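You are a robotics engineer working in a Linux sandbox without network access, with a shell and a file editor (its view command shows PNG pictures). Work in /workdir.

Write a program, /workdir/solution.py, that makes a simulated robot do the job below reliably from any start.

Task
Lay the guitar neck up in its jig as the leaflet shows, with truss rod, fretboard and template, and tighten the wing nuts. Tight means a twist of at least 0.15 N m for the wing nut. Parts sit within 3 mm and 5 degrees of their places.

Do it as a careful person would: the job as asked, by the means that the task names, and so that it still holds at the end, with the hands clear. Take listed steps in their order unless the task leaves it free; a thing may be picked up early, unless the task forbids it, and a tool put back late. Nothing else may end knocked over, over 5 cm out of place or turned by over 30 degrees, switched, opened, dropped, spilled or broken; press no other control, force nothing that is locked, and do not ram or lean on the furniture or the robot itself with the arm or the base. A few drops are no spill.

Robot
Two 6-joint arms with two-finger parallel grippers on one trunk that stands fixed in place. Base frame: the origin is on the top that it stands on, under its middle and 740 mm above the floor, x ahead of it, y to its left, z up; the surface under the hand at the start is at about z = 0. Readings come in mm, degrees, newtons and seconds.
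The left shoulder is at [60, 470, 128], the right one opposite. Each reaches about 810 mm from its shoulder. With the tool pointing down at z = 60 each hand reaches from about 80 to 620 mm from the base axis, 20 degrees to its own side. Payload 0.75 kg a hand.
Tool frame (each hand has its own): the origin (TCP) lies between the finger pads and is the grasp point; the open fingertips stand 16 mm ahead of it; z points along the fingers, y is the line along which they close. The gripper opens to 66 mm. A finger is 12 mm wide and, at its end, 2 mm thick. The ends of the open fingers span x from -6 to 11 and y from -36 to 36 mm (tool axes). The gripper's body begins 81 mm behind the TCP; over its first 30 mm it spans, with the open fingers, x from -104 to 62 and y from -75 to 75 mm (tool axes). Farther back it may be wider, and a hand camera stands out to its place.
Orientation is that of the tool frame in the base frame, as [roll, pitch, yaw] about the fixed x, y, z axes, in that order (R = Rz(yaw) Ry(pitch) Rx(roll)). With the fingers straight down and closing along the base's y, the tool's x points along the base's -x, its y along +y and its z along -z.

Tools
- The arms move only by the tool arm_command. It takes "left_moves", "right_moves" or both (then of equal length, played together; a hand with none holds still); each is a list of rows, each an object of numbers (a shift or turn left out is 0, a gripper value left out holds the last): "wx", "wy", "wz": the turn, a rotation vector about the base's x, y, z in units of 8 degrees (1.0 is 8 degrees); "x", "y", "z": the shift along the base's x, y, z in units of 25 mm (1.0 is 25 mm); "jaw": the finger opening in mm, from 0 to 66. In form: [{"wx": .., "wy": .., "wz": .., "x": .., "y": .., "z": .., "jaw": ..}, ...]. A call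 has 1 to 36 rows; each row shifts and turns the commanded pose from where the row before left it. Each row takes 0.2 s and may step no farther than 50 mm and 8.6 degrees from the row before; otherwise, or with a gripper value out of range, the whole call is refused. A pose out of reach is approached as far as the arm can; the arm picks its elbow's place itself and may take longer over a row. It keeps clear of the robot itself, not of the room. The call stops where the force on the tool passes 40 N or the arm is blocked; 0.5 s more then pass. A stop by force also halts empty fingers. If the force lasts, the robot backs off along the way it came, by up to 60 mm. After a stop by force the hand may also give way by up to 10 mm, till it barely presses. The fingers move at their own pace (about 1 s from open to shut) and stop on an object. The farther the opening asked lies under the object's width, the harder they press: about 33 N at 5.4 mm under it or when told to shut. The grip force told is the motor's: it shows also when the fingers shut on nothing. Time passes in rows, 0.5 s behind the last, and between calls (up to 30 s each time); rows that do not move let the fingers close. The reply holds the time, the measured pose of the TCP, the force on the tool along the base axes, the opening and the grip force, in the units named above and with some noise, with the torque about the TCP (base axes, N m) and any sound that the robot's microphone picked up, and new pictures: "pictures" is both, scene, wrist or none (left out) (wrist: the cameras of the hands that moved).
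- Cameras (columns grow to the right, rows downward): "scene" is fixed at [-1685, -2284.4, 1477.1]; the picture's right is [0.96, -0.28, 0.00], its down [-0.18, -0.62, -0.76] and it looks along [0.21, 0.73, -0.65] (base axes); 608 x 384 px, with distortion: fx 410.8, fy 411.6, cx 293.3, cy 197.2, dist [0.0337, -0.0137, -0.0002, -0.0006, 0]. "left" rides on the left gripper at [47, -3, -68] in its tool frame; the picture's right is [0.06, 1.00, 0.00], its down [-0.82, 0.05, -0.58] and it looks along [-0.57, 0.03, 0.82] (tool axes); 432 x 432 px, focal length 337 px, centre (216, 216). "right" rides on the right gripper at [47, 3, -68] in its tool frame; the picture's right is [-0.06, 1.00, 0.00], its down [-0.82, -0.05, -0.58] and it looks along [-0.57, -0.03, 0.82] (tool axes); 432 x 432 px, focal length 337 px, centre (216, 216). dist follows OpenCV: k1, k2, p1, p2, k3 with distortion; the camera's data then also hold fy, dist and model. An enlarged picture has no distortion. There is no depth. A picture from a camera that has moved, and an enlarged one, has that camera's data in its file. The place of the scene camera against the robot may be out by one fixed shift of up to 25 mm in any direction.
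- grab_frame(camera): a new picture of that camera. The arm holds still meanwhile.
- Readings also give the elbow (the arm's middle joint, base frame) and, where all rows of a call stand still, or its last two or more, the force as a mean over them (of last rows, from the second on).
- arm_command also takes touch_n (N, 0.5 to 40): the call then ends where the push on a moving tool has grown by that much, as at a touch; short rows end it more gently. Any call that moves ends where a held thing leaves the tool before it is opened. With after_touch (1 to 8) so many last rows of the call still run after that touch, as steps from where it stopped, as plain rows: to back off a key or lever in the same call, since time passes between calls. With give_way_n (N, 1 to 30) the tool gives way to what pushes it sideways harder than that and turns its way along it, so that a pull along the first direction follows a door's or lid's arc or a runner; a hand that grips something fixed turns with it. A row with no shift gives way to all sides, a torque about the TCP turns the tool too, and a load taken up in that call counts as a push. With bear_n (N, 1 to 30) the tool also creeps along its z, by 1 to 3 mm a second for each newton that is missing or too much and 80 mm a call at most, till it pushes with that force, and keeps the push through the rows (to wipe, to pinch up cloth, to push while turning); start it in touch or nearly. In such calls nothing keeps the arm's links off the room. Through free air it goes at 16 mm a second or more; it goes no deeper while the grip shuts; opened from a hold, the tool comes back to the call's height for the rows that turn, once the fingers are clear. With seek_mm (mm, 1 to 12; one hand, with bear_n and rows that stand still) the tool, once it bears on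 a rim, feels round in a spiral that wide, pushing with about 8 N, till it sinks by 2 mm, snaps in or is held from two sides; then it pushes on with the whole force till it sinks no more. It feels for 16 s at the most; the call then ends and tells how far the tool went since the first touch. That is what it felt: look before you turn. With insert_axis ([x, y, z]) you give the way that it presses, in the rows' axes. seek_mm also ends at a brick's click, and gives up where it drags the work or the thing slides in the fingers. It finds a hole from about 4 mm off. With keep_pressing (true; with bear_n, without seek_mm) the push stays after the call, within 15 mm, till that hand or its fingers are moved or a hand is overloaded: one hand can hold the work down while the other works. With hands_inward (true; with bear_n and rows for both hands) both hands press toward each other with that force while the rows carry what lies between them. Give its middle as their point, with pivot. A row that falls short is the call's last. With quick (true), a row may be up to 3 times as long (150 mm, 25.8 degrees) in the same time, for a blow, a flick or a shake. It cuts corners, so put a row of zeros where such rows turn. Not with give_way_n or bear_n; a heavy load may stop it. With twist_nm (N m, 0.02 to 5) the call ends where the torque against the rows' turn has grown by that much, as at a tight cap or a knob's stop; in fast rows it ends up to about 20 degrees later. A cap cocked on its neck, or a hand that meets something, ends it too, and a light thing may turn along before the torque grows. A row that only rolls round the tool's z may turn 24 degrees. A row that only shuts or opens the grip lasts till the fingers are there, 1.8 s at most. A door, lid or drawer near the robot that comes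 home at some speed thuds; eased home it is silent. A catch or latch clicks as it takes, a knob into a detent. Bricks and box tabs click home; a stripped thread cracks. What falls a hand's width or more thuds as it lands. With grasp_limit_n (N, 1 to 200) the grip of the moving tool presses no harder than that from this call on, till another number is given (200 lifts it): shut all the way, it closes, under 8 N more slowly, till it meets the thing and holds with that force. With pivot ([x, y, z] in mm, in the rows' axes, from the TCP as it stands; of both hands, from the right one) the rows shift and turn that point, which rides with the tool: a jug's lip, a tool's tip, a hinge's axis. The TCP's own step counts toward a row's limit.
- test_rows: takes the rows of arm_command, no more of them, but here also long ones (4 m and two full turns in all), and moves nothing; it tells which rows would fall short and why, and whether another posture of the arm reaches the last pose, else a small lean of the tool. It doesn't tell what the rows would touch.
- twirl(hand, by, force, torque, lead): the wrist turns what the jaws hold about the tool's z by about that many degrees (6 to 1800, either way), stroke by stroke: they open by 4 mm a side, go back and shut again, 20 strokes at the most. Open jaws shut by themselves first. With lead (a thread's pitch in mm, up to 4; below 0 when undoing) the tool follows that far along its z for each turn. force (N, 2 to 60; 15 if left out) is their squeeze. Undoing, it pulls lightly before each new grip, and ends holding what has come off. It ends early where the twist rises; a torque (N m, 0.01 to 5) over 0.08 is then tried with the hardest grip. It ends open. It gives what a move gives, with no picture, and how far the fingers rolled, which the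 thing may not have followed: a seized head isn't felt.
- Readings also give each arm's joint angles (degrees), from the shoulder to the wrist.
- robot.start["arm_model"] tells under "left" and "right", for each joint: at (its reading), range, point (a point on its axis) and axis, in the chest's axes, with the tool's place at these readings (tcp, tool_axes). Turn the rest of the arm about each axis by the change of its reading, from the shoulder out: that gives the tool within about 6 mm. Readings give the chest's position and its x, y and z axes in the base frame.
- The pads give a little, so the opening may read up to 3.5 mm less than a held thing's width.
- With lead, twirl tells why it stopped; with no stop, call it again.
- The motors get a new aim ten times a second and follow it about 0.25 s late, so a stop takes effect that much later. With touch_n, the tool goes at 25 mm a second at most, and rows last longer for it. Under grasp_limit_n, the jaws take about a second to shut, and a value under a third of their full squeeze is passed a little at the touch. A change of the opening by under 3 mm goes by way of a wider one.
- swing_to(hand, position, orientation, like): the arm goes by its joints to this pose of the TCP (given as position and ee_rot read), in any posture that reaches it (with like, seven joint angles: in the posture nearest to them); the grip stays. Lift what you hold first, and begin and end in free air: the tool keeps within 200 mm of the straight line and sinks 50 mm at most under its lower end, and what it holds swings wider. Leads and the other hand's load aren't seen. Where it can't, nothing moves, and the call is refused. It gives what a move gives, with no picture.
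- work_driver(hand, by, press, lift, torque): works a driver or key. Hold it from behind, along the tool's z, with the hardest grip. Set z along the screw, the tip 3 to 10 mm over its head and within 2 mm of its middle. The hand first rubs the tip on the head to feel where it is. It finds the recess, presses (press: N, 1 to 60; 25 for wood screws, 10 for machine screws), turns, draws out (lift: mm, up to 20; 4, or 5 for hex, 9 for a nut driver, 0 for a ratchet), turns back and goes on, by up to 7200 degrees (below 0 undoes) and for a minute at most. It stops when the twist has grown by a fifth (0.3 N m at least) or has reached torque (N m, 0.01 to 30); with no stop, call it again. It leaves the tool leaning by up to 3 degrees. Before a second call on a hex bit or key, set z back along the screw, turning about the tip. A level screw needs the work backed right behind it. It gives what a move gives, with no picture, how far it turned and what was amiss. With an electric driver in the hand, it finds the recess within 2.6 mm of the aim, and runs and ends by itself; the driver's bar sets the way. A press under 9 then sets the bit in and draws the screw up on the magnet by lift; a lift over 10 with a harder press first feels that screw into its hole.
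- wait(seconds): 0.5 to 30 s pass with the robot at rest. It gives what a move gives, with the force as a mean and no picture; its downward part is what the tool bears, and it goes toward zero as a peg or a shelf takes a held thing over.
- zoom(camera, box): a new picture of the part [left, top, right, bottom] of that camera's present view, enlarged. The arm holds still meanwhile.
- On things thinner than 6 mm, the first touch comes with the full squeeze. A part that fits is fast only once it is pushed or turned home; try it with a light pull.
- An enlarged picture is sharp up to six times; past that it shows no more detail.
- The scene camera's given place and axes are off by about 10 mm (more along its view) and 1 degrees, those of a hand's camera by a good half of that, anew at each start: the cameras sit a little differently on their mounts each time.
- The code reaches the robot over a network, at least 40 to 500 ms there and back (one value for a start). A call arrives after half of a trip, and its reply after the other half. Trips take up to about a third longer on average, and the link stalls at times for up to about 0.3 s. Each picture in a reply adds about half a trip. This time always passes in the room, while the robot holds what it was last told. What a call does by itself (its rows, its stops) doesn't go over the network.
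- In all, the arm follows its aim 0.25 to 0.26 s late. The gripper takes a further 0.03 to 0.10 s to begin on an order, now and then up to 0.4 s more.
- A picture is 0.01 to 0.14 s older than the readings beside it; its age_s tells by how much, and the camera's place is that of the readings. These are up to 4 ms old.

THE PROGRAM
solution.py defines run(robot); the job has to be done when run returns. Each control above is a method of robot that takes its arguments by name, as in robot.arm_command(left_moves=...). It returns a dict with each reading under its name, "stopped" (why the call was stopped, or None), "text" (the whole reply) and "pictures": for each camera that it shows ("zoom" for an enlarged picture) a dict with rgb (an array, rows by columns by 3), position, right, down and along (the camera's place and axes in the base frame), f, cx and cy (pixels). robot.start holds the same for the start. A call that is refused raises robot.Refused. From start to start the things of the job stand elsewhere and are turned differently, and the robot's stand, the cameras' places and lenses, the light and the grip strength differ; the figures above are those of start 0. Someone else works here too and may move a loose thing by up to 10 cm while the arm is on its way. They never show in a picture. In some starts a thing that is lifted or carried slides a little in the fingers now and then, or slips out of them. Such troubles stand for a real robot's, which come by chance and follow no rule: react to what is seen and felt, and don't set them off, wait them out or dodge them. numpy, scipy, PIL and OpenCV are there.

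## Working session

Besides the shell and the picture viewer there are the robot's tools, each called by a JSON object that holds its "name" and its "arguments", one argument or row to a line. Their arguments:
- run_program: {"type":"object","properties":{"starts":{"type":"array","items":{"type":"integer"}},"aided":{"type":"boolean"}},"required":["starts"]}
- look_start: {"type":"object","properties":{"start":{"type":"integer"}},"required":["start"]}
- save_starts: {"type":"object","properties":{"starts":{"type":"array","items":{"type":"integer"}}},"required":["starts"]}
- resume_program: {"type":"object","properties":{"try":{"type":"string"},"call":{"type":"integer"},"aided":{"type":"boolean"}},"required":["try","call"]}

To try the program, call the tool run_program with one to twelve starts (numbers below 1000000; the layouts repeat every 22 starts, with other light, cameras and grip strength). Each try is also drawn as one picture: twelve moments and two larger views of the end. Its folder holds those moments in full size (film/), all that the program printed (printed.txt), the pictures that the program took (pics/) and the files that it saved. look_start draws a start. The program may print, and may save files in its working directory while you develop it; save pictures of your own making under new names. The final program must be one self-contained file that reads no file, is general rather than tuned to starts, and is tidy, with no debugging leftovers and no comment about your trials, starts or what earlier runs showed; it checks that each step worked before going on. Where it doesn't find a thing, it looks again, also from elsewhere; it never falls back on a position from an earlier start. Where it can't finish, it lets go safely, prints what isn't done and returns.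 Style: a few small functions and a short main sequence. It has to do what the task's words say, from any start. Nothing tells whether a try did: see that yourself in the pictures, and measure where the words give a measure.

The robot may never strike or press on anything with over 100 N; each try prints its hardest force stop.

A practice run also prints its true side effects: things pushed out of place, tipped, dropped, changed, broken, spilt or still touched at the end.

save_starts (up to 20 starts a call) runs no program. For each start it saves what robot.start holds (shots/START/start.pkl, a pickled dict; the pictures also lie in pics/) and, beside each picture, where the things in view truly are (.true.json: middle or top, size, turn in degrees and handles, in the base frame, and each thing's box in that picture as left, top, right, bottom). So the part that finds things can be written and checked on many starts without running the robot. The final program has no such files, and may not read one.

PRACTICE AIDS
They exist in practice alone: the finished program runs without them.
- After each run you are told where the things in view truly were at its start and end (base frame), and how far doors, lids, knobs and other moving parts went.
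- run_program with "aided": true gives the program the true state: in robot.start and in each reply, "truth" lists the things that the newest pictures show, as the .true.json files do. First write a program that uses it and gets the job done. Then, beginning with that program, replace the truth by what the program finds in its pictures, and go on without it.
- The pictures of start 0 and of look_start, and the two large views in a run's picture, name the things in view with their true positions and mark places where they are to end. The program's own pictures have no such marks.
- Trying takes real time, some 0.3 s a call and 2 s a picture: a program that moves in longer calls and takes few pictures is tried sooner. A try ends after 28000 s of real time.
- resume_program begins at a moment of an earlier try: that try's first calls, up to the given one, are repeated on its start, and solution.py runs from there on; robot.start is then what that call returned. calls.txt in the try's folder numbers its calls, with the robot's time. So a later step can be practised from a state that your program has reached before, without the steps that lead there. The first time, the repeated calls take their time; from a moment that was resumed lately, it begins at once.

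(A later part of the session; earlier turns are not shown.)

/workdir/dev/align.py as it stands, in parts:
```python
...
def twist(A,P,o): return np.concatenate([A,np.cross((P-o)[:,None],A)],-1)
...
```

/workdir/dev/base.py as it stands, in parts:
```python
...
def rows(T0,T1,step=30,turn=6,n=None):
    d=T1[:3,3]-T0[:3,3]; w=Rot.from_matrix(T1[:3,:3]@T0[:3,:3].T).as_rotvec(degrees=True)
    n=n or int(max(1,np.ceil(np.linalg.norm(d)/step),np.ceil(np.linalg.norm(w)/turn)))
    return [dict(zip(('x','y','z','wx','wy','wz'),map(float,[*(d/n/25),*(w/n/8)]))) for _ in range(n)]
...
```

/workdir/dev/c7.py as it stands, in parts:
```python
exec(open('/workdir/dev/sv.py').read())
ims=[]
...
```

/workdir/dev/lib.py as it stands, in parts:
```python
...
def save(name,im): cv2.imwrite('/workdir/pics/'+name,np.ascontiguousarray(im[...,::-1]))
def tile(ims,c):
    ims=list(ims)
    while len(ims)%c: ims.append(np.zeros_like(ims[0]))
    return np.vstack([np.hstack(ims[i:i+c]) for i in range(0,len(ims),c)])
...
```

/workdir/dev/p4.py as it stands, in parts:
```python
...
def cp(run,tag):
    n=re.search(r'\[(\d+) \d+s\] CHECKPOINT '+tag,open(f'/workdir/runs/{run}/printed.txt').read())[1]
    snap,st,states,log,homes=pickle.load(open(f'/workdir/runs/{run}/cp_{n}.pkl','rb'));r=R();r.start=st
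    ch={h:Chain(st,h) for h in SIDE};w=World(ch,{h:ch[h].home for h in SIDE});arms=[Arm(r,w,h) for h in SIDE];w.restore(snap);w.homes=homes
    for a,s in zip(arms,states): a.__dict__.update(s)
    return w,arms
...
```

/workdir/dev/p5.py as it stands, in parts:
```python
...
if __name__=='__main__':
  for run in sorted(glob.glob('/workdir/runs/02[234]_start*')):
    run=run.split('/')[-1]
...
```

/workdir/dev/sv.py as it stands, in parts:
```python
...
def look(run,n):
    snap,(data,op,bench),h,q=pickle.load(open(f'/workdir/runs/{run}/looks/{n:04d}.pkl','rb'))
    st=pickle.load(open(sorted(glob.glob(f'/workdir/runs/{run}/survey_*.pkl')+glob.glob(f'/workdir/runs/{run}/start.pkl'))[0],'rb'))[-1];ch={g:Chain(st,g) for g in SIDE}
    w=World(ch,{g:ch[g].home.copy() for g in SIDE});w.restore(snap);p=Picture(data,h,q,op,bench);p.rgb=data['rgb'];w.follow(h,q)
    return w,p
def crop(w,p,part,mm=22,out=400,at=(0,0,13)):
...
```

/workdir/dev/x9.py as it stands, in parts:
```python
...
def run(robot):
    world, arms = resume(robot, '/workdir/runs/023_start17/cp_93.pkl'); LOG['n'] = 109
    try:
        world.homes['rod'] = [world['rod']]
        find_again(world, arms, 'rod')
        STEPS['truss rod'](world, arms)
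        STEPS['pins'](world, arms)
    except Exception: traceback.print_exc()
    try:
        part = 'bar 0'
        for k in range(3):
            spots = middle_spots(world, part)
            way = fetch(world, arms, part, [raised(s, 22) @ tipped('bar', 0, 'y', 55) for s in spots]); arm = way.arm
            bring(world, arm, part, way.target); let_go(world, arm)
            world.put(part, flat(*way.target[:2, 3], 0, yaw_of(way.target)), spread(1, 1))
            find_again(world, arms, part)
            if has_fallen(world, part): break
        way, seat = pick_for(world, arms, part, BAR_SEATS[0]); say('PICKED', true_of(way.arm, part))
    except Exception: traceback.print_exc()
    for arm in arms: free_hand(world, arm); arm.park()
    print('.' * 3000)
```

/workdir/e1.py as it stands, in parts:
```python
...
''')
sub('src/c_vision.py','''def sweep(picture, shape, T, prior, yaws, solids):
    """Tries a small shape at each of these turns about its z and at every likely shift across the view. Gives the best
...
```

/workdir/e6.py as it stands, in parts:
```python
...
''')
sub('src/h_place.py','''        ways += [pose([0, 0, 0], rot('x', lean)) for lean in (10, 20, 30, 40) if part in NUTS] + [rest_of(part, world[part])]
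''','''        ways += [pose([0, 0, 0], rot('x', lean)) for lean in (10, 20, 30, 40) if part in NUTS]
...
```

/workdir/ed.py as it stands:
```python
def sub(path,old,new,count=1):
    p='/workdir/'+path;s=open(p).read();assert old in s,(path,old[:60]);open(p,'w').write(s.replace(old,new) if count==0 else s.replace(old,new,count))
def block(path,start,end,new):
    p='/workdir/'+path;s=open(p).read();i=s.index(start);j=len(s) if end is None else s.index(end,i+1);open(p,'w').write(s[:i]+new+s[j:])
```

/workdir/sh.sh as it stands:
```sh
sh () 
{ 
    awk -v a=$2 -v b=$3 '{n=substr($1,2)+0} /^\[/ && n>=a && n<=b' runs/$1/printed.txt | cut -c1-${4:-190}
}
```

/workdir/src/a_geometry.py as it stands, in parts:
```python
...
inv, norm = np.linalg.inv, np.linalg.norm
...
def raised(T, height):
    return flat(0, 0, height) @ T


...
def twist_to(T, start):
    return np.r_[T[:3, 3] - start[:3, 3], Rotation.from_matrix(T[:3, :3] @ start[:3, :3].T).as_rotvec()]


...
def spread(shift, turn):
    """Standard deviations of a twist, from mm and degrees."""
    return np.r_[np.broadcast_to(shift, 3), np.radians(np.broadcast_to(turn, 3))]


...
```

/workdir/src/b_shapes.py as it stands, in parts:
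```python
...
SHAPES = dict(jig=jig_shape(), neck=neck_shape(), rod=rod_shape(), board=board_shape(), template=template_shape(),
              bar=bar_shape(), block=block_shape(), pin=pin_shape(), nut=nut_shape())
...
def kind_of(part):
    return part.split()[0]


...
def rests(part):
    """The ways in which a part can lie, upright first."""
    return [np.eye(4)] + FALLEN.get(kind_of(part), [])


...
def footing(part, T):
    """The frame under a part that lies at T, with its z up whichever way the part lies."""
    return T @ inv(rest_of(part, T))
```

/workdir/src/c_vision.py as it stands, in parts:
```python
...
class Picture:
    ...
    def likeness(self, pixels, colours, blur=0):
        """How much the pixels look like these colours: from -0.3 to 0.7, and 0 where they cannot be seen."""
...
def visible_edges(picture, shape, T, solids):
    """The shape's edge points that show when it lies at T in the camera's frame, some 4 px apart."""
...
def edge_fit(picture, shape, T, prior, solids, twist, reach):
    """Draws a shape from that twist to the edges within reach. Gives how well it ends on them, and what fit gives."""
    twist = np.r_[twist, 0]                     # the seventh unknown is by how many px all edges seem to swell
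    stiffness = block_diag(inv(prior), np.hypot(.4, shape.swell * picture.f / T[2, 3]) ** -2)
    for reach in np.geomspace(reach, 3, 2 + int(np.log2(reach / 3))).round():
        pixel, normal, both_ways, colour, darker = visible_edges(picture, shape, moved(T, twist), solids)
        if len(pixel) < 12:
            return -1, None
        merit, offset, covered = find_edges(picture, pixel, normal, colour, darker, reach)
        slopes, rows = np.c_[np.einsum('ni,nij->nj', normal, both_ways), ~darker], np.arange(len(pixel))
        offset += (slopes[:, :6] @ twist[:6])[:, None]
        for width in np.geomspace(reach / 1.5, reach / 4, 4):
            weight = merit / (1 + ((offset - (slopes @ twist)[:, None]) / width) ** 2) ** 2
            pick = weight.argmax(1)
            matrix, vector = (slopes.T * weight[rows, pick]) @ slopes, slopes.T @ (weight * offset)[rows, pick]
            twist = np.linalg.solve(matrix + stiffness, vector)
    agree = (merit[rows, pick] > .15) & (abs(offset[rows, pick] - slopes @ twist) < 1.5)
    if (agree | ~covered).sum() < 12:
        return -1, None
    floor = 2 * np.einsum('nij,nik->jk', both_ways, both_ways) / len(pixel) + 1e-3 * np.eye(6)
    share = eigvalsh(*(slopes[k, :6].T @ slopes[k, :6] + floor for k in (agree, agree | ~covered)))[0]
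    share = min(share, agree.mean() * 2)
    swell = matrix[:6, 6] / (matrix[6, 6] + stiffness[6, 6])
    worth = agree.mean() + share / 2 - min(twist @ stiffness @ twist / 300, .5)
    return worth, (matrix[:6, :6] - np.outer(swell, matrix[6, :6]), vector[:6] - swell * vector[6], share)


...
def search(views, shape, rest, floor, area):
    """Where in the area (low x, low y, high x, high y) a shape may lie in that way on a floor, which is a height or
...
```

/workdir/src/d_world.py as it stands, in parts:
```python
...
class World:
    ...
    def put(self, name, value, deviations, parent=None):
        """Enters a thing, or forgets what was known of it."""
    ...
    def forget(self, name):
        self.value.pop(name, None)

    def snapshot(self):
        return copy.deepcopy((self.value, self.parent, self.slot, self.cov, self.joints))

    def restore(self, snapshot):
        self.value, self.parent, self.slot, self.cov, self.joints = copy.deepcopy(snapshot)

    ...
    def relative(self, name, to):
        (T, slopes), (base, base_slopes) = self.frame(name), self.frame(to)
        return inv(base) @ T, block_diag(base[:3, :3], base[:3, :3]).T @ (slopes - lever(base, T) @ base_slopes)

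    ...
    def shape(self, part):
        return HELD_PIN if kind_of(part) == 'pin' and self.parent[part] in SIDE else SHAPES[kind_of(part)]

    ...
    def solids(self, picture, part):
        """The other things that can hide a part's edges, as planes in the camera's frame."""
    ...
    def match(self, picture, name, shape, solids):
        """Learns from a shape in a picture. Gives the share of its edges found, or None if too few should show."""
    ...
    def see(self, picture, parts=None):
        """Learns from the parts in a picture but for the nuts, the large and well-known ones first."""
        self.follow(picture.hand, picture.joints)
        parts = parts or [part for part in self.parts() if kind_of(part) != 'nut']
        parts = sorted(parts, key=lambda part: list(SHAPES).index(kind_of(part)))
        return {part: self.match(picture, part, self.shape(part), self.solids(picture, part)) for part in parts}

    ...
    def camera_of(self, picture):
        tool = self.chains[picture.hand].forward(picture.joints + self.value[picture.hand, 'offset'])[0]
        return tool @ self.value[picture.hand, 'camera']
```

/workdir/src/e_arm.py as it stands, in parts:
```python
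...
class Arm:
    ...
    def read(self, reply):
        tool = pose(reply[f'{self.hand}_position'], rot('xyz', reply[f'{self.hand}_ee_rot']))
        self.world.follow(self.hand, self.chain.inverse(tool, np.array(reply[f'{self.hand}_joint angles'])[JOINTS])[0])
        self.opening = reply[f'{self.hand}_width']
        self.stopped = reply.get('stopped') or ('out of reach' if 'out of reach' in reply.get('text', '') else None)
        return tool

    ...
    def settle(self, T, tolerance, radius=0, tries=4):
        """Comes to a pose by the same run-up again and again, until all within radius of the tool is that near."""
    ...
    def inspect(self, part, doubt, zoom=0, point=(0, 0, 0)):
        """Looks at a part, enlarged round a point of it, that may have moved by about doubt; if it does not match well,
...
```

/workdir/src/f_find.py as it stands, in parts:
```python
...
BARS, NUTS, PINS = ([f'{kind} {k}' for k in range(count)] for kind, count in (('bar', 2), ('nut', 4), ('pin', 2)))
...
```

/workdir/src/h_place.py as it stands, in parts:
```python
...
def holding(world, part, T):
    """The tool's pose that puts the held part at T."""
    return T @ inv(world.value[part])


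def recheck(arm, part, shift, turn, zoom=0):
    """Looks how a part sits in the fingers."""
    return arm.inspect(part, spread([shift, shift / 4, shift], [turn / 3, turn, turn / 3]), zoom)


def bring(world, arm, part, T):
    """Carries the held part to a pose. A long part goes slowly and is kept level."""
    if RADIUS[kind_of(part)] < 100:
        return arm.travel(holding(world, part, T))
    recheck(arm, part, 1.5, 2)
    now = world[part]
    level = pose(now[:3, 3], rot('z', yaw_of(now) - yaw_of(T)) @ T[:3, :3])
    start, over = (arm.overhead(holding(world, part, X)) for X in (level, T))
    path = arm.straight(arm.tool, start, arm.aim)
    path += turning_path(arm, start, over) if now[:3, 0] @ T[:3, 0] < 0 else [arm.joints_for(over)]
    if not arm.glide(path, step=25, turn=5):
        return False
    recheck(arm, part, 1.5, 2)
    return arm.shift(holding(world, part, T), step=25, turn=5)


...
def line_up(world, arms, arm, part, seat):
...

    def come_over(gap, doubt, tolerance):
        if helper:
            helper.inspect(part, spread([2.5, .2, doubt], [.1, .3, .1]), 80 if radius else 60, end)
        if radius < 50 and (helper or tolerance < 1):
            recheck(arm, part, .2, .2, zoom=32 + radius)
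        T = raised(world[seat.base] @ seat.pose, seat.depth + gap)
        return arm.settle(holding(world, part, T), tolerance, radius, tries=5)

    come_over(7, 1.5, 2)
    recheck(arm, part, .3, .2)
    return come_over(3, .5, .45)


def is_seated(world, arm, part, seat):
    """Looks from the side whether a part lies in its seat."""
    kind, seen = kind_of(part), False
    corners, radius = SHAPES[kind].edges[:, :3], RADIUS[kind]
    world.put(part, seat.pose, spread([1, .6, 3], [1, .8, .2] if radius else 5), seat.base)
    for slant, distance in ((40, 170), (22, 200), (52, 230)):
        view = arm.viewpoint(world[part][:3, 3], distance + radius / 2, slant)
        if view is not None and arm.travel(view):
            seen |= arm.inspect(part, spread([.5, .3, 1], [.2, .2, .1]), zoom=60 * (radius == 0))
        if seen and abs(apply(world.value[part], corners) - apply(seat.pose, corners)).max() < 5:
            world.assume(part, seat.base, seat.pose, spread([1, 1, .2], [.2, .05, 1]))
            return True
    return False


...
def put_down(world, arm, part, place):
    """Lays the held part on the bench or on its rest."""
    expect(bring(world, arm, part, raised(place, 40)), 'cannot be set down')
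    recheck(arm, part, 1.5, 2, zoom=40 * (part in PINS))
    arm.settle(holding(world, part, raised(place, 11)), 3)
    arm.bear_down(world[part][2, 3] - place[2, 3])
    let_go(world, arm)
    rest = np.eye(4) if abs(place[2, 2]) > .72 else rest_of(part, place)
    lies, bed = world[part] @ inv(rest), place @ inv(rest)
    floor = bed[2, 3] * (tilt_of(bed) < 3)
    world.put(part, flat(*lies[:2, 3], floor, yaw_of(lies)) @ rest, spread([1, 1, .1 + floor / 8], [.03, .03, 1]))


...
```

View /workdir/pics/a.png

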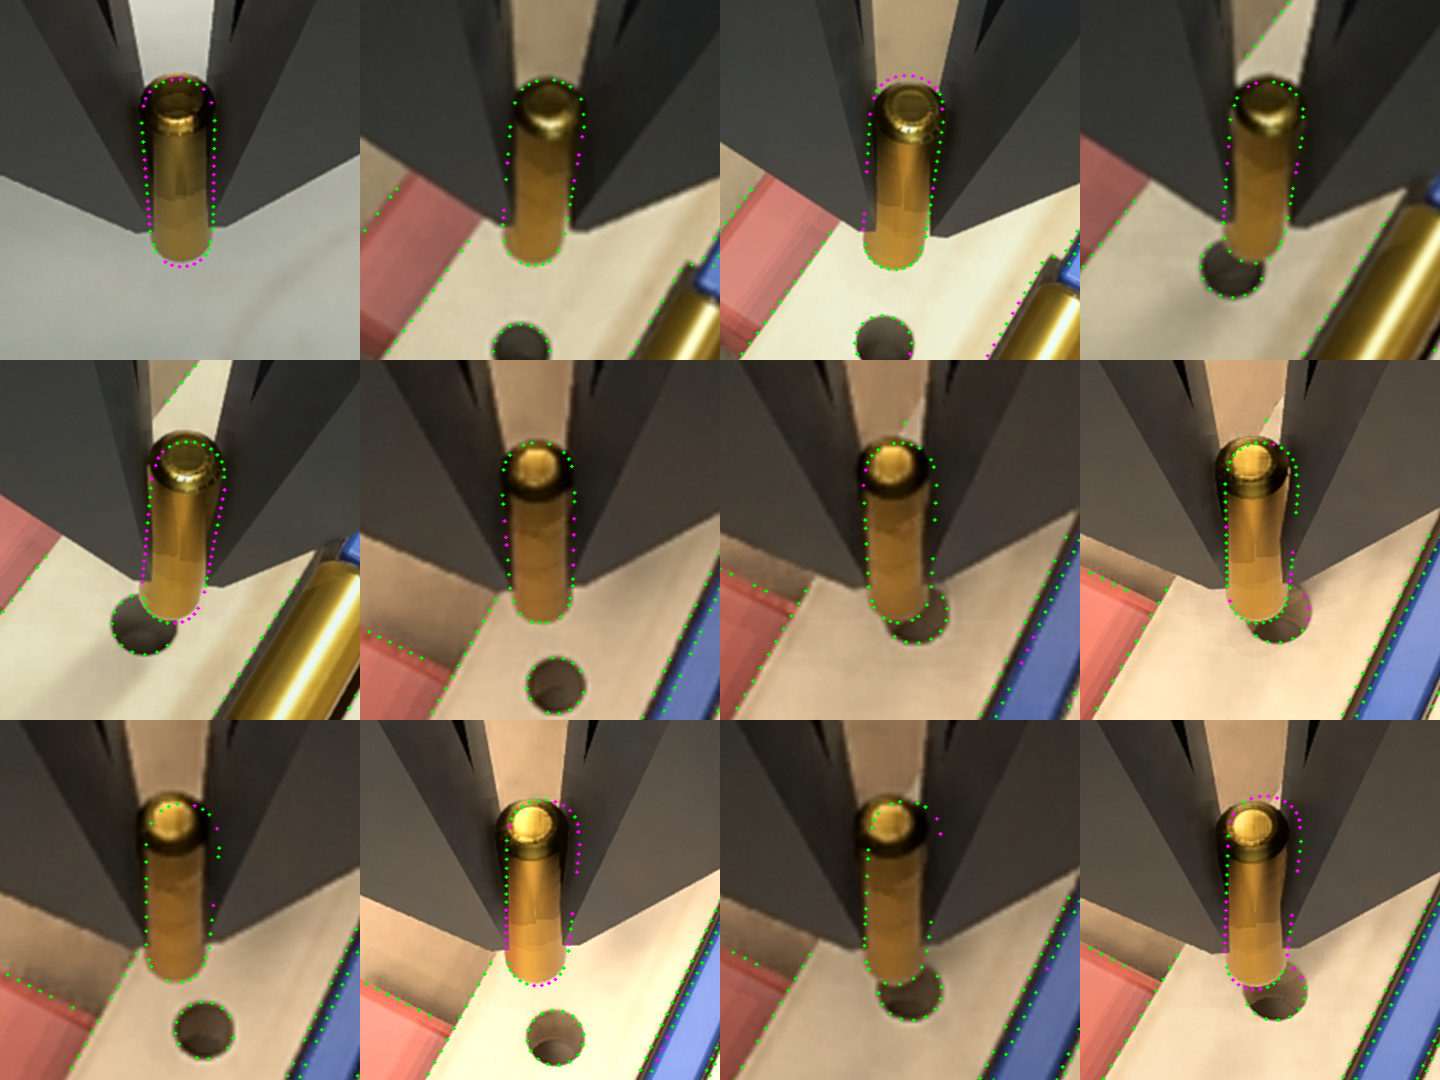

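```bash
cd /workdir && cat > dev/c8.py <<'E'
exec(open('/workdir/dev/sv.py').read())
import re
ims=[];rows=[]
for d in sorted(glob.glob('/workdir/runs/02[234]_start*')):
    run=d.split('/')[-1];seen=set()
    for l in open(d+'/printed.txt'):
        m=re.match(r'\[(\d+) \d+s\] look (\w+) .*(pin \d) in hand',l)
        if not m or m[1] in seen: continue
        seen.add(m[1])
        try: w,p=look(run,int(m[1]))
        except Exception: continue
        part=m[3]
        if w.parent[part]!=p.hand or p.f>400: continue
        sd=np.sqrt(np.diag(w.cov)[w.slot[part]])
        if sd[0]<1: continue
        v=w.value[part];r=w.see(p)[part];t=twist_to(w.value[part],v)*[1,1,1,57,57,57]
        print(run,m[1],'%.2f'%(r or -1),t,'prior',sd[[0,2]],'at',w.value[part][:3,3],flush=True)
        im=crop(w,p,part,16,240);cv2.putText(im,f'{run[2:]}:{m[1]} {r or 0:.2f}',(2,12),0,.4,(255,255,0),1);rows.append((r or 0,im))
rows.sort(key=lambda r:r[0]);save('a.png',tile([im for _,im in rows[:24]],6))
E
OMP_NUM_THREADS=1 python3 dev/c8.py
```

```text
022_start1 122 1.00 [ 0.04 -0.03  0.11  0.08  0.07 -0.  ] prior [1.72 1.94] at [ 2.36 -0.03 34.06]
022_start1 151 1.00 [ 0.03 -0.08 -0.06  0.08  0.07 -0.01] prior [1.69 1.79] at [ 2.83 -0.07 32.82]
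022_start12 140 0.69 [-0.48  0.08 -0.25 -0.17  0.23  0.  ] prior [1.72 1.94] at [-0.04  0.07 34.98]
022_start12 165 1.00 [-0.11 -0.18 -0.08 -0.08  0.01  0.  ] prior [1.67 1.74] at [ 0.57 -0.19 33.97]
022_start19 127 0.68 [-1.24  0.09 -0.58 -0.07  0.16  0.  ] prior [1.83 1.97] at [ 0.67  0.1  33.46]
022_start19 137 0.81 [-0.16  0.02 -0.09 -0.03  0.1  -0.  ] prior [1.62 2.01] at [-0.75  0.44 36.01]
022_start19 167 1.00 [-0.83  0.12 -0.37  0.1   0.1  -0.  ] prior [1.66 1.74] at [ 1.06  0.12 32.1 ]
022_start21 124 0.45 [ 0.18  0.19  0.12  0.08  0.1  -0.  ] prior [1.73 1.94] at [ 1.91  0.19 33.37]
022_start21 152 1.00 [ 0.3  -0.22  0.26 -0.18 -0.    0.  ] prior [1.67 1.73] at [ 0.21 -0.22 33.89]
023_start12 132 0.53 [-0.54  0.16 -0.38 -0.02  0.16  0.  ] prior [1.74 1.95] at [ 1.17  0.16 33.1 ]
023_start12 144 0.86 [ 0.72 -0.06  0.37 -0.06  0.08  0.01] prior [1.57 1.83] at [ 1.72  0.22 34.61]
023_start12 175 -1.00 [ 0.02 -0.   -0.01 -0.    0.   -0.  ] prior [1.68 1.75] at [ 0.15  0.01 33.77]
023_start12 187 -1.00 [ 0.   -0.   -0.   -0.01 -0.   -0.  ] prior [1.58 1.92] at [ 0.23 -0.11 33.73]
023_start13 126 0.40 [ 0.9  -0.1   0.38 -0.05  0.01  0.  ] prior [1.74 1.94] at [ 1.27 -0.1  34.46]
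023_start13 159 0.78 [-0.66 -0.22 -0.38 -0.13 -0.07  0.03] prior [1.94 1.71] at [ 5.63 -0.24 35.37]
023_start13 171 1.00 [ 2.09  0.06  0.77 -0.   -0.01  0.  ] prior [1.56 1.83] at [ 7.21 -0.18 37.72]
023_start14 139 0.61 [-0.42 -0.01 -0.25 -0.15  0.01  0.  ] prior [1.73 1.93] at [ 0.86 -0.02 34.33]
023_start14 171 0.79 [ 0.43 -0.04  0.11 -0.04  0.01  0.  ] prior [1.65 1.74] at [ 2.22 -0.04 33.52]
023_start15 141 0.47 [ 0.22  0.01  0.11 -0.07  0.11  0.  ] prior [1.73 1.96] at [ 2.02  0.01 34.03]
023_start15 170 1.00 [-0.25 -0.2  -0.   -0.04  0.11  0.  ] prior [1.77 1.78] at [-0.28 -0.2  33.43]
023_start15 182 1.00 [ 0.09  0.22  0.32 -0.02  0.08  0.  ] prior [1.62 1.97] at [-1.76 -0.21 36.17]
023_start20 126 1.00 [-1.5   0.35 -0.54  0.2   0.1  -0.  ] prior [1.89 1.98] at [-0.42  0.35 33.77]
023_start9 146 -1.00 [ 0.03  0.   -0.1  -0.    0.    0.  ] prior [1.74 1.96] at [ 2.22 -0.   33.21]
023_start9 174 0.79 [ 0.13 -0.13  0.11 -0.11  0.04  0.  ] prior [1.74 1.77] at [ 0.12 -0.13 33.58]
024_start17 238 0.65 [-0.63  0.02  0.35 -0.11  0.58  0.  ] prior [8.18 6.26] at [ 1.22  0.01 33.76]
024_start17 274 0.48 [-0.35 -0.04 -0.22  0.03  0.02 -0.  ] prior [1.7  1.74] at [ 1.42 -0.05 33.35]
024_start17 276 1.00 [ 0.18 -0.22  0.15 -0.61 -0.15  0.02] prior [8.04 6.2 ] at [ 1.65 -0.29 33.48]
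024_start17 283 1.00 [-0.02  0.17 -0.11 -0.24 -0.23  0.  ] prior [2.11 3.79] at [ 0.35 -0.04 36.26]
024_start17 289 1.00 [ 0.07  0.02 -0.02 -0.18  0.09  0.  ] prior [1.74 3.98] at [ 0.73  0.03 35.62]
```

View /workdir/pics/a.png

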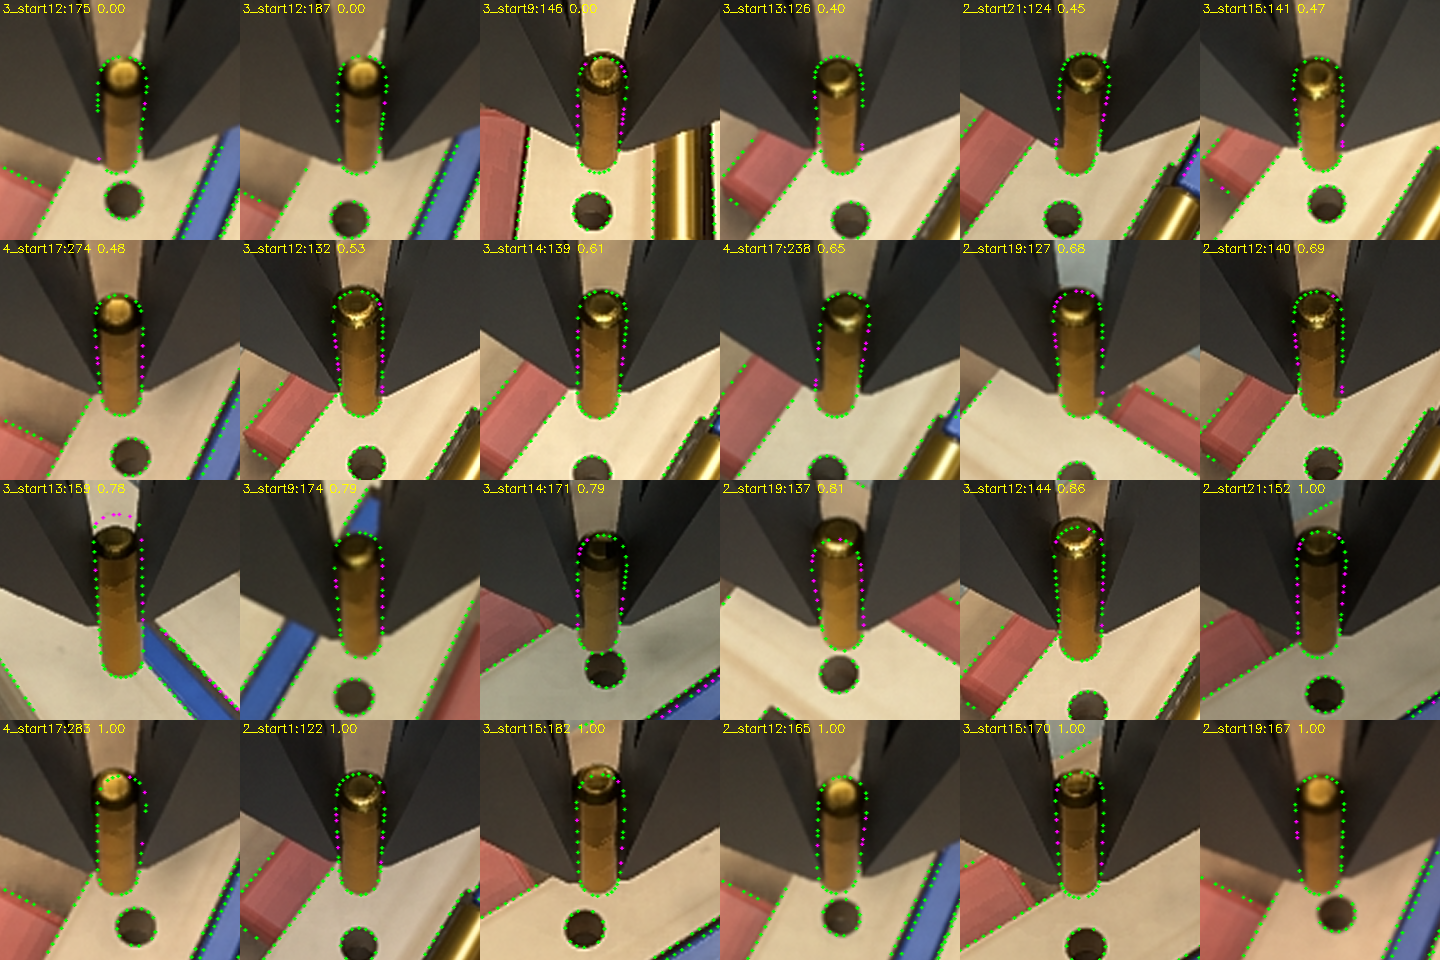

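```bash
cd /workdir && python3 - <<'E'
from ed import *
block('src/h_place.py',"    def come_over(gap, doubt, tolerance):","def is_seated",'''    def come_over(gap, doubt, tolerance):
        if helper and radius:
            helper.inspect(part, spread([2.5, .2, doubt], [.1, .3, .1]), 80, end)
        elif helper:
            helper.inspect(part, spread([.3, .1, .3], [.1, 1, .1]), 60)
        T = raised(world[seat.base] @ seat.pose, seat.depth + gap)
        return arm.settle(holding(world, part, T), tolerance, radius, tries=5)

    come_over(7, 1.5, 2)
    recheck(arm, part, .3, .2)
    if part in BARS + NUTS:
        recheck(arm, part, .2, .2, zoom=32 + radius)
    return come_over(3, .5, .45)


''')
sub('src/h_place.py',"recheck(arm, part, 1.5, 2, zoom=40 * (part in PINS))","recheck(arm, part, 1.5, 2)")
E
. ./sh.sh; sh 024_start17 112 135 200; ls runs/024_start17/looks | head -30
```

```text
[113 186s] look left jig:0.66 neck:1.00 board:0.88
[116 190s] look right jig:0.60 neck:1.00 board:0.79 bar 0:1.00
[116 190s] search 0.96:463,131,-90 0.75:463,107,-90 0.74:463,51,91 0.69:459,152,91 0.67:463,82,-88 0.65:459,173,91
[116 190s] search 0.98:456,131,-90 0.75:456,107,-90 0.74:456,54,91 0.69:456,156,91 0.68:459,177,91 0.66:459,82,-90
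[116 190s] search 0.95:452,128,-90 0.76:452,103,-90 0.74:452,54,91 0.71:452,149,91 0.68:452,173,91 0.64:452,75,-90
[116 190s] search 0.80:449,96,-90 0.76:445,128,-90 0.74:449,54,91 0.72:449,163,91 0.57:449,30,-90 0.56:449,184,91
[116 190s] search 0.78:445,93,-90 0.73:445,114,-90 0.73:445,54,91 0.71:445,156,91 0.56:442,-30,89 0.56:445,30,-90
[116 190s] guesses rod (455.6,131.4,14.0 yaw -90.22 tilt 0.00) (455.5,107.4,14.0 yaw 89.78 tilt 0.00) (452.1,127.9,28.0 yaw -90.22 tilt 0.00) (452.0,103.9,28.0 yaw 89.78 tilt 0.00) (462.6,131.4,0.0 ya
[116 190s] FIT BEST rod True
[119 213s] relook left jig:0.66 neck:1.00 board:0.96 bar 0:1.00
[120 213s] FIT BEST rod True
[120 213s] FOUND AGAIN rod (464.0,130.5,10.6 yaw -89.91 tilt 90.20) TRUE rod [456.0, 131.0, 17.0] yaw -89.0 tilt 0 z [12.0, 21.0] est (464.0,130.5,10.6 yaw -89.91 tilt 90.20)
[120 213s] plan rod (464.0,130.5,10.6 yaw -89.91 tilt 90.20) ('left', 9, '(-23.9,11.6,-3.2 yaw -171.78 tilt 124.39)', '(170.0,0.0,9.0 yaw 90.00 tilt 158.00)')
[122 219s] look left jig:0.59 neck:0.91 rod:0.57 board:1.00
[122 219s] look left jig:0.59 neck:0.91 rod:0.78 board:1.00
[122 219s]     TRUE rod [456.0, 131.0, 17.0] yaw -89.0 tilt 0 z [12.0, 21.0] est (460.3,142.9,8.0 yaw -89.27 tilt 90.01)
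[122 219s] plan rod (460.3,142.9,8.0 yaw -89.27 tilt 90.01) ('left', 9, '(-1.0,13.8,4.3 yaw 180.00 tilt 90.00)', '(463.8,129.9,16.2 yaw 89.79 tilt 90.00)')
[124 223s] look left jig:0.63 neck:1.00 rod:0.85 board:0.85
[124 223s]     TRUE rod [456.0, 131.0, 17.0] yaw -89.0 tilt 0 z [12.0, 21.0] est (464.2,141.6,10.2 yaw -89.72 tilt 89.92)
[125 226s] jaw 20 tool [454.66 145.37 132.59] give [ -0.29  -1.06 -15.83   0.93   1.23  -0.16] F [7.2, -5.7, -0.3] M [-0.08, -0.02, -0.06] w 20.3
[127 227s] look left jig:0.93 neck:1.00 rod:0.59 board:0.81
[127 227s] look left jig:0.93 neck:1.00 rod:0.77 board:0.81
[127 227s]     TRUE rod [456.0, 131.0, 17.0] yaw -89.0 tilt 0 z [12.0, 21.0] est (463.9,137.5,13.5 yaw -89.71 tilt 89.85)
[129 232s] settle left [-0.03 -0.72  1.07  0.25  0.06 -0.12] lag [-0.28  0.3   0.47 -0.03 -0.2  -0.29]
[130 233s] lower 14.0 tool [459.69 139.15  28.52] give [0.23 0.03 0.59 0.01 0.18 0.24] F [0.9, -0.4, 2.3] M [0.08, 0.05, 0.01] w 20.3
[130 233s] close in True [ 0.51 -0.03  1.28  0.17 -0.19  0.21]
[131 235s] jaw 0 tool [459.47 139.04  27.02] give [ 0.05 -0.08 -0.91  0.01  0.18  0.24] F [-1.2, 0.9, 4.5] M [0.0, 0.08, -0.11] w 5.5
[132 237s] lift 45.0 tool [460.49 138.71  67.57] give [ -4.9    0.34 -21.17   1.76   2.28  -0.18] F [0.9, -0.4, -4.6] M [-0.08, -0.06, -0.04] w 5.5
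[132 237s] TAKEN rod
[133 237s] look left jig:0.93 neck:0.63 rod:0.87 board:0.81 rod in hand moved [-8.5  -0.73  9.72  2.13 -3.96  0.09]
[133 237s]     TRUE rod [458.0, 130.0, 57.0] yaw -89.0 tilt 1 z [50.0, 64.0] est (465.2,145.6,42.9 yaw -89.64 tilt 91.20)
0111.jpg
0111.pkl
0113.jpg
0113.pkl
0116.jpg
0116.pkl
0119.jpg
0122.jpg
0122.pkl
0124.jpg
0124.pkl
0127.jpg
0127.pkl
0133.jpg
0133.pkl
0136.jpg
0136.pkl
0138.jpg
0138.pkl
0146.jpg
0146.pkl
0148.jpg
0148.pkl
0151.jpg
0151.pkl
0154.jpg
0154.pkl
0156.jpg
0159.jpg
0159.pkl
```

```bash
cd /workdir && ls runs/024_start17/pics | head -30; ls runs/024_start17/pics | wc -l; cat lk.py; python3 lk.py 024_start17 111,113,116,119,122,127 3 480
```

```text
135_left.json
135_left.png
137_left.json
137_left.png
141_right.json
141_right.png
145_left.json
145_left.png
146_zoom.json
146_zoom.png
148_left.json
148_left.png
151_left.json
151_left.png
154_left.json
154_left.png
161_left.json
161_left.png
165_left.json
165_left.png
167_left.json
167_left.png
176_left.json
176_left.png
178_left.json
178_left.png
181_right.json
181_right.png
184_left.json
184_left.png
158
import sys,cv2,glob,numpy as np
# lk.py run first last [columns] [size]
run=sys.argv[1];fs=sorted(glob.glob(f'/workdir/runs/{run}/*.jpg' if '/' in run else f'/workdir/runs/{run}/looks/*.jpg'))
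if ',' in sys.argv[2]: want=set(map(int,sys.argv[2].strip(',').split(',')));fs=[f for f in fs if int(f[-8:-4]) in want];a=sys.argv[3:]
else: fs=[f for f in fs if int(sys.argv[2])<=int(f[-8:-4])<=int(sys.argv[3])];a=sys.argv[4:]
c=int(a[0]) if a else 4;z=int(a[1]) if len(a)>1 else 480
ims=[cv2.resize(cv2.imread(f),(z,z),interpolation=cv2.INTER_AREA) for f in fs]
while len(ims)%c: ims.append(ims[0]*0)
cv2.imwrite('/workdir/pics/a.png',np.vstack([np.hstack(ims[i:i+c]) for i in range(0,len(ims),c)]))
```

View /workdir/pics/a.png

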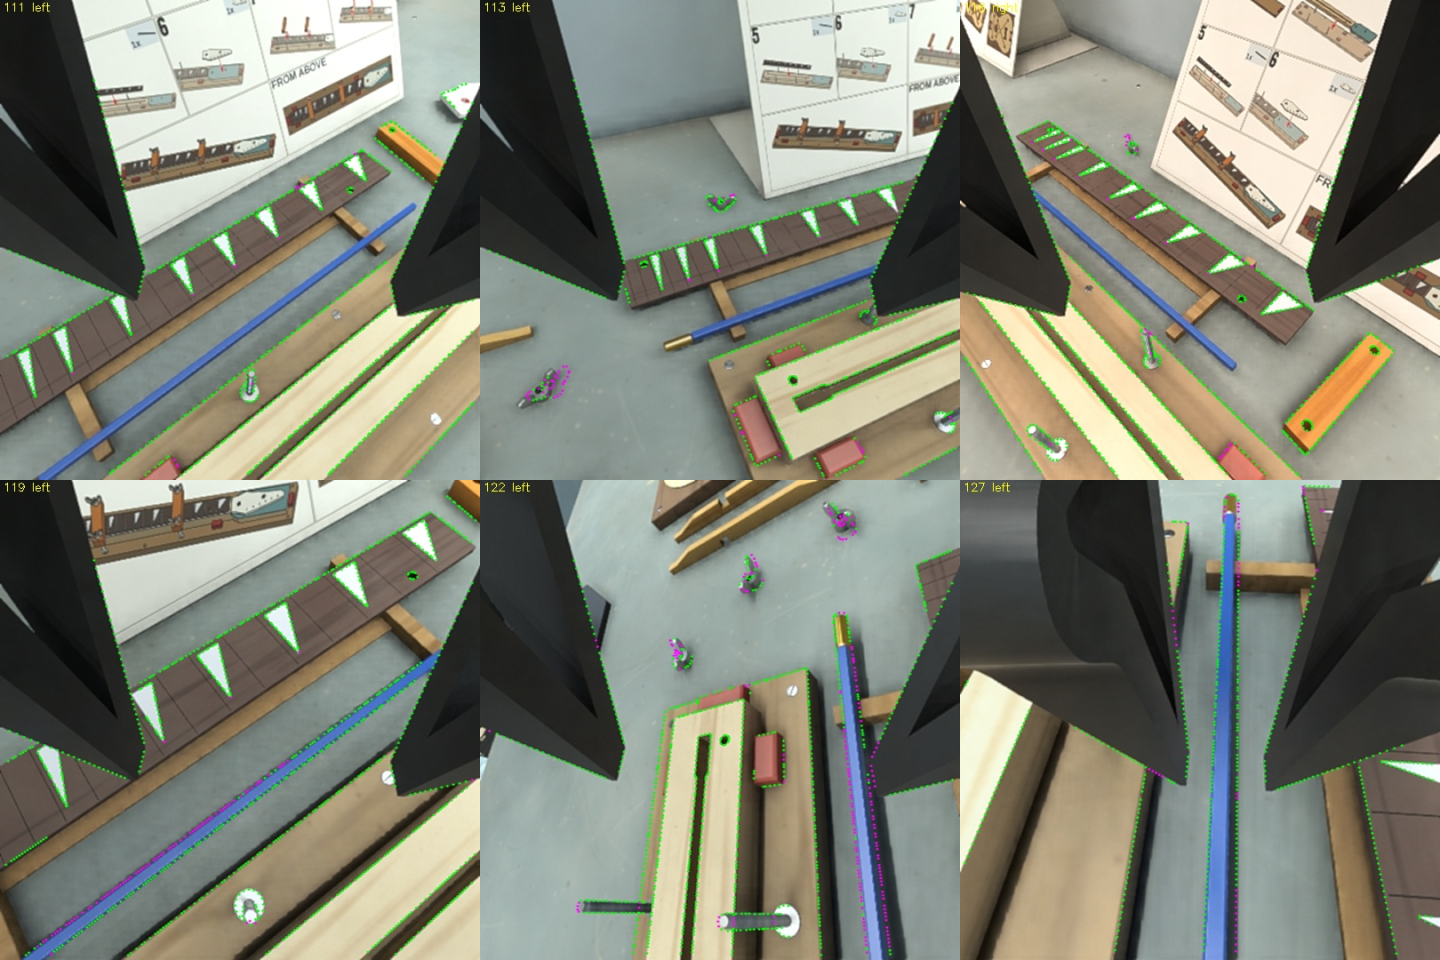

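```bash
cd /workdir && python3 - <<'E'
from ed import *
sub('src/c_vision.py',"""    twist = np.r_[twist, 0]                     # the seventh unknown is by how many px all edges seem to swell
    stiffness = block_diag(inv(prior), np.hypot(.4, shape.swell * picture.f / T[2, 3]) ** -2)
""","""    twist = np.r_[twist, 0]                     # the seventh unknown is by how many px all edges seem to swell
    usual_swell = np.hypot(.4, shape.swell * picture.f / T[2, 3])
    stiffness = block_diag(inv(prior), usual_swell ** -2)
""")
sub('src/c_vision.py',"""            twist = np.linalg.solve(matrix + stiffness, vector)
""","""            twist = np.linalg.solve(matrix + stiffness, vector)
            twist[6] = np.clip(twist[6], -3 * usual_swell, 3 * usual_swell)
""")
E
cat > dev/c9.py <<'E'
exec(open('/workdir/dev/sv.py').read())
import re
def test(run,n,tag=''):
    w,p=look(run,n);base=footing('rod',w['rod']);w.forget('rod');w.see(p);b=w.snapshot();out=[]
    for rest in rests('rod'):
        w.put('rod',base@rest,spread([3,3,2],[.5,1,1]));out.append(w.see(p,['rod'])['rod'] or 0);w.restore(b)
    c=inv(base)@w.camera_of(p);print(run,n,tag,'up %.2f side %.2f'%tuple(out),'off-plane %.0f deg dist %.0f'%(np.degrees(np.arctan2(c[1,3],c[2,3])),c[2,3]),flush=True)
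for n in (122,124,127): test('024_start17',n,'UP')
for l in open('/workdir/runs/023_start17/printed.txt'):
    m=re.match(r'\[(\d+) \d+s\] +TRUE rod .* tilt (\d+)',l)
    if m and 110<int(m[1])<260:
        try:
            w,p=look('023_start17',int(m[1]))
            if w.parent['rod'] is None: test('023_start17',int(m[1]),'tilt '+m[2])
        except Exception as e: pass
for d in sorted(glob.glob('/workdir/runs/02[23]_start*')):
    run=d.split('/')[-1];L=open(d+'/printed.txt').read();m=re.search(r'plan rod.*\n\[(\d+) ',L)
    if m: test(run,int(m[1]),'UP')
E
OMP_NUM_THREADS=1 python3 dev/c9.py
```

```text
024_start17 122 UP up 0.82 side 0.25 off-plane 14 deg dist 204
024_start17 124 UP up 0.81 side 0.86 off-plane -1 deg dist 198
024_start17 127 UP up 0.86 side 0.76 off-plane -2 deg dist 126
023_start17 119 tilt 1 up 0.63 side 0.88 off-plane 0 deg dist 200
023_start17 122 tilt 1 up 0.08 side 0.86 off-plane 1 deg dist 124
023_start17 135 tilt 0 up 0.64 side 0.74 off-plane 0 deg dist 209
023_start17 138 tilt 0 up 0.22 side 0.94 off-plane 2 deg dist 132
023_start17 151 tilt 3 up 0.68 side 0.92 off-plane 1 deg dist 193
023_start17 154 tilt 3 up 0.14 side 0.87 off-plane 0 deg dist 123
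023_start17 167 tilt 1 up 0.84 side 0.91 off-plane 1 deg dist 202
023_start17 170 tilt 1 up 0.07 side 0.89 off-plane 0 deg dist 128
023_start17 183 tilt 0 up 0.56 side 0.55 off-plane 0 deg dist 210
023_start17 186 tilt 0 up 0.19 side 0.89 off-plane 1 deg dist 131
023_start17 199 tilt 2 up 0.67 side 0.79 off-plane 1 deg dist 199
023_start17 202 tilt 2 up 0.09 side 0.90 off-plane 1 deg dist 125
022_start1 58 UP up 0.69 side 0.30 off-plane -2 deg dist 199
022_start12 75 UP up 0.78 side 0.47 off-plane -2 deg dist 187
022_start19 60 UP up 0.79 side 0.45 off-plane -3 deg dist 197
022_start21 60 UP up 0.61 side 0.55 off-plane -3 deg dist 188
023_start12 61 UP up 0.76 side 0.51 off-plane -2 deg dist 186
023_start13 56 UP up 0.65 side 0.38 off-plane -3 deg dist 208
023_start14 71 UP up 0.75 side 0.37 off-plane -1 deg dist 204
023_start15 73 UP up 0.63 side 0.36 off-plane -2 deg dist 197
023_start17 96 UP up 0.52 side 0.22 off-plane 0 deg dist 200
023_start20 57 UP up 0.54 side 0.47 off-plane -2 deg dist 201
023_start9 75 UP up 0.73 side 0.65 off-plane -1 deg dist 204
```

```bash
cd /workdir && cat > dev/c10.py <<'E'
exec(open('/workdir/dev/sv.py').read())
ims=[]
for run,n in (('024_start17',124),('024_start17',127),('022_start21',60),('023_start17',167)):
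    w,p=look(run,n);base=footing('rod',w['rod']);w.forget('rod');w.see(p);b=w.snapshot()
    for rest in rests('rod'):
        w.put('rod',base@rest,spread([3,3,2],[.5,1,1]));s=w.see(p,['rod'])['rod']
        im=crop(w,p,'rod',20,400,at=(0,0,4));cv2.putText(im,f'{run}:{n} {s:.2f}',(2,12),0,.5,(255,255,0),1);ims.append(im);w.restore(b)
save('a.png',tile(ims,4))
E
OMP_NUM_THREADS=1 python3 dev/c10.py
```

```text
(no output)
```

View /workdir/pics/a.png

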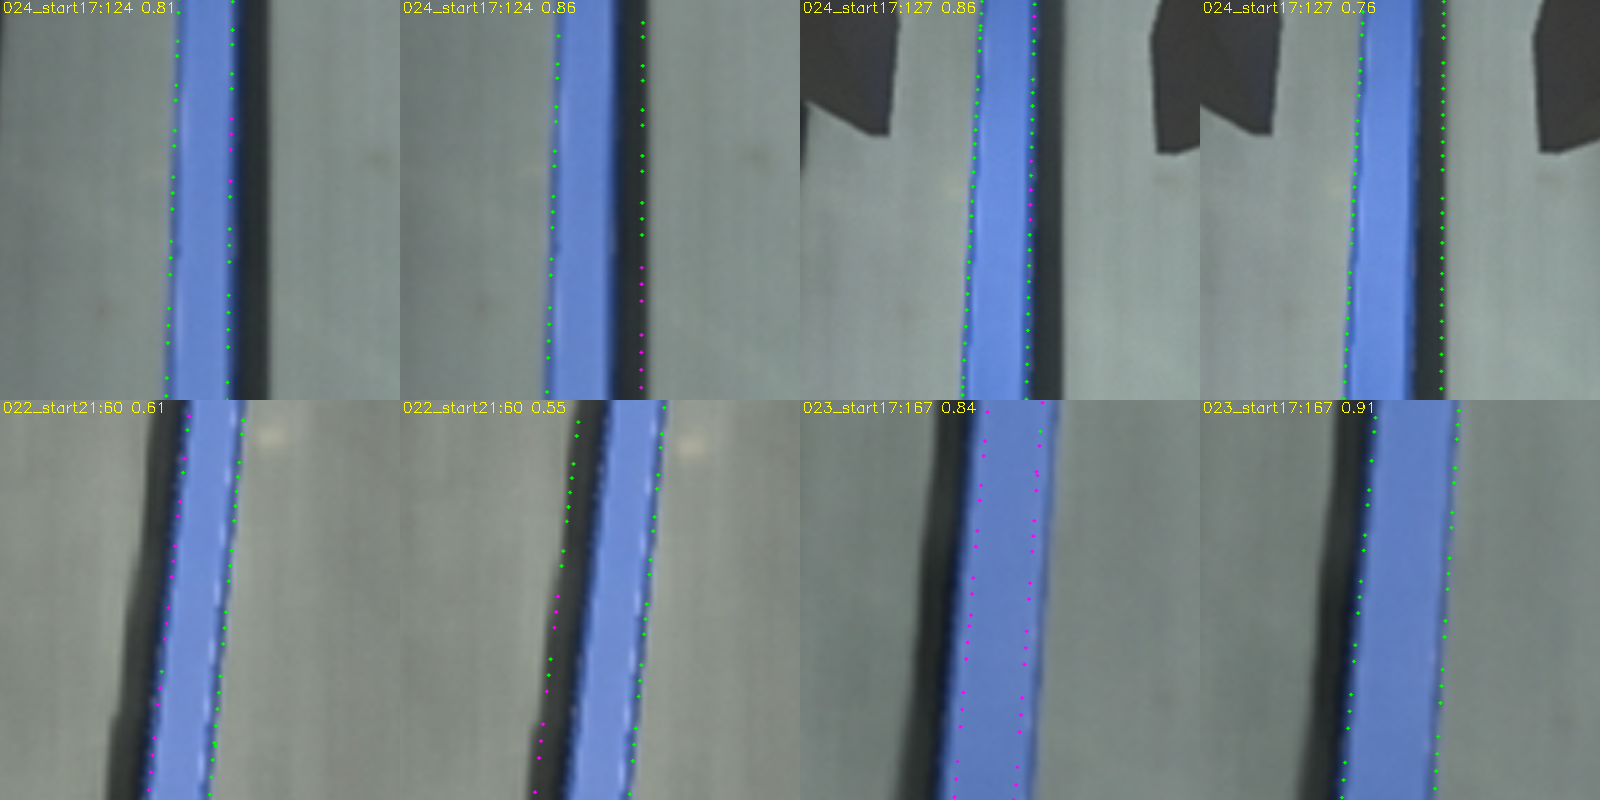

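```bash
cd /workdir && python3 - <<'E'
from ed import *
sub('dev/c9.py',"out.append(w.see(p,['rod'])['rod'] or 0);w.restore(b)","out.append(w.see(p,['rod'])['rod'] or 0);out.append(fills(w,p,'rod'));w.restore(b)")
sub('dev/c9.py',"'up %.2f side %.2f'","'up %.2f fill %.2f side %.2f fill %.2f'")
sub('dev/c9.py',"def test(","""def fills(w,p,part):
    T=w.relative(part,(p.hand,'camera'))[0]
    pixel,normal,_,colour,_=visible_edges(p,SHAPES[kind_of(part)],T,w.solids(p,part))
    return np.mean(p.likeness(pixel-2*normal,colour)-p.likeness(pixel+2*normal,colour))
def test(""")
E
OMP_NUM_THREADS=1 python3 dev/c9.py
```

```text
024_start17 122 UP up 0.82 fill 0.77 side 0.25 fill -0.03 off-plane 14 deg dist 204
024_start17 124 UP up 0.81 fill 0.67 side 0.86 fill 0.51 off-plane -1 deg dist 198
024_start17 127 UP up 0.86 fill 0.72 side 0.76 fill 0.50 off-plane -2 deg dist 126
023_start17 119 tilt 1 up 0.63 fill 0.02 side 0.88 fill 0.86 off-plane 0 deg dist 200
023_start17 122 tilt 1 up 0.08 fill 0.00 side 0.86 fill 0.98 off-plane 1 deg dist 124
023_start17 135 tilt 0 up 0.64 fill 0.02 side 0.74 fill 0.76 off-plane 0 deg dist 209
023_start17 138 tilt 0 up 0.22 fill 0.01 side 0.94 fill 0.95 off-plane 2 deg dist 132
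023_start17 151 tilt 3 up 0.68 fill 0.03 side 0.92 fill 0.93 off-plane 1 deg dist 193
023_start17 154 tilt 3 up 0.14 fill 0.10 side 0.87 fill 0.98 off-plane 0 deg dist 123
023_start17 167 tilt 1 up 0.84 fill 0.03 side 0.91 fill 0.85 off-plane 1 deg dist 202
023_start17 170 tilt 1 up 0.07 fill -0.03 side 0.89 fill 0.94 off-plane 0 deg dist 128
023_start17 183 tilt 0 up 0.56 fill 0.04 side 0.55 fill 0.74 off-plane 0 deg dist 210
023_start17 186 tilt 0 up 0.19 fill 0.01 side 0.89 fill 0.87 off-plane 1 deg dist 131
023_start17 199 tilt 2 up 0.67 fill 0.03 side 0.79 fill 0.87 off-plane 1 deg dist 199
023_start17 202 tilt 2 up 0.09 fill 0.02 side 0.90 fill 0.97 off-plane 1 deg dist 125
022_start1 58 UP up 0.69 fill 0.79 side 0.30 fill 0.89 off-plane -2 deg dist 199
022_start12 75 UP up 0.78 fill 0.85 side 0.47 fill 0.79 off-plane -2 deg dist 187
022_start19 60 UP up 0.79 fill 0.76 side 0.45 fill 0.84 off-plane -3 deg dist 197
022_start21 60 UP up 0.61 fill 0.78 side 0.55 fill 0.49 off-plane -3 deg dist 188
023_start12 61 UP up 0.76 fill 0.87 side 0.51 fill 0.79 off-plane -2 deg dist 186
023_start13 56 UP up 0.65 fill 0.71 side 0.38 fill 0.93 off-plane -3 deg dist 208
023_start14 71 UP up 0.75 fill 0.85 side 0.37 fill 0.85 off-plane -1 deg dist 204
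023_start15 73 UP up 0.63 fill 0.77 side 0.36 fill 0.88 off-plane -2 deg dist 197
023_start17 96 UP up 0.52 fill 0.79 side 0.22 fill 0.91 off-plane 0 deg dist 200
023_start20 57 UP up 0.54 fill 0.91 side 0.47 fill 0.85 off-plane -2 deg dist 201
023_start9 75 UP up 0.73 fill 0.83 side 0.65 fill 0.81 off-plane -1 deg dist 204
```

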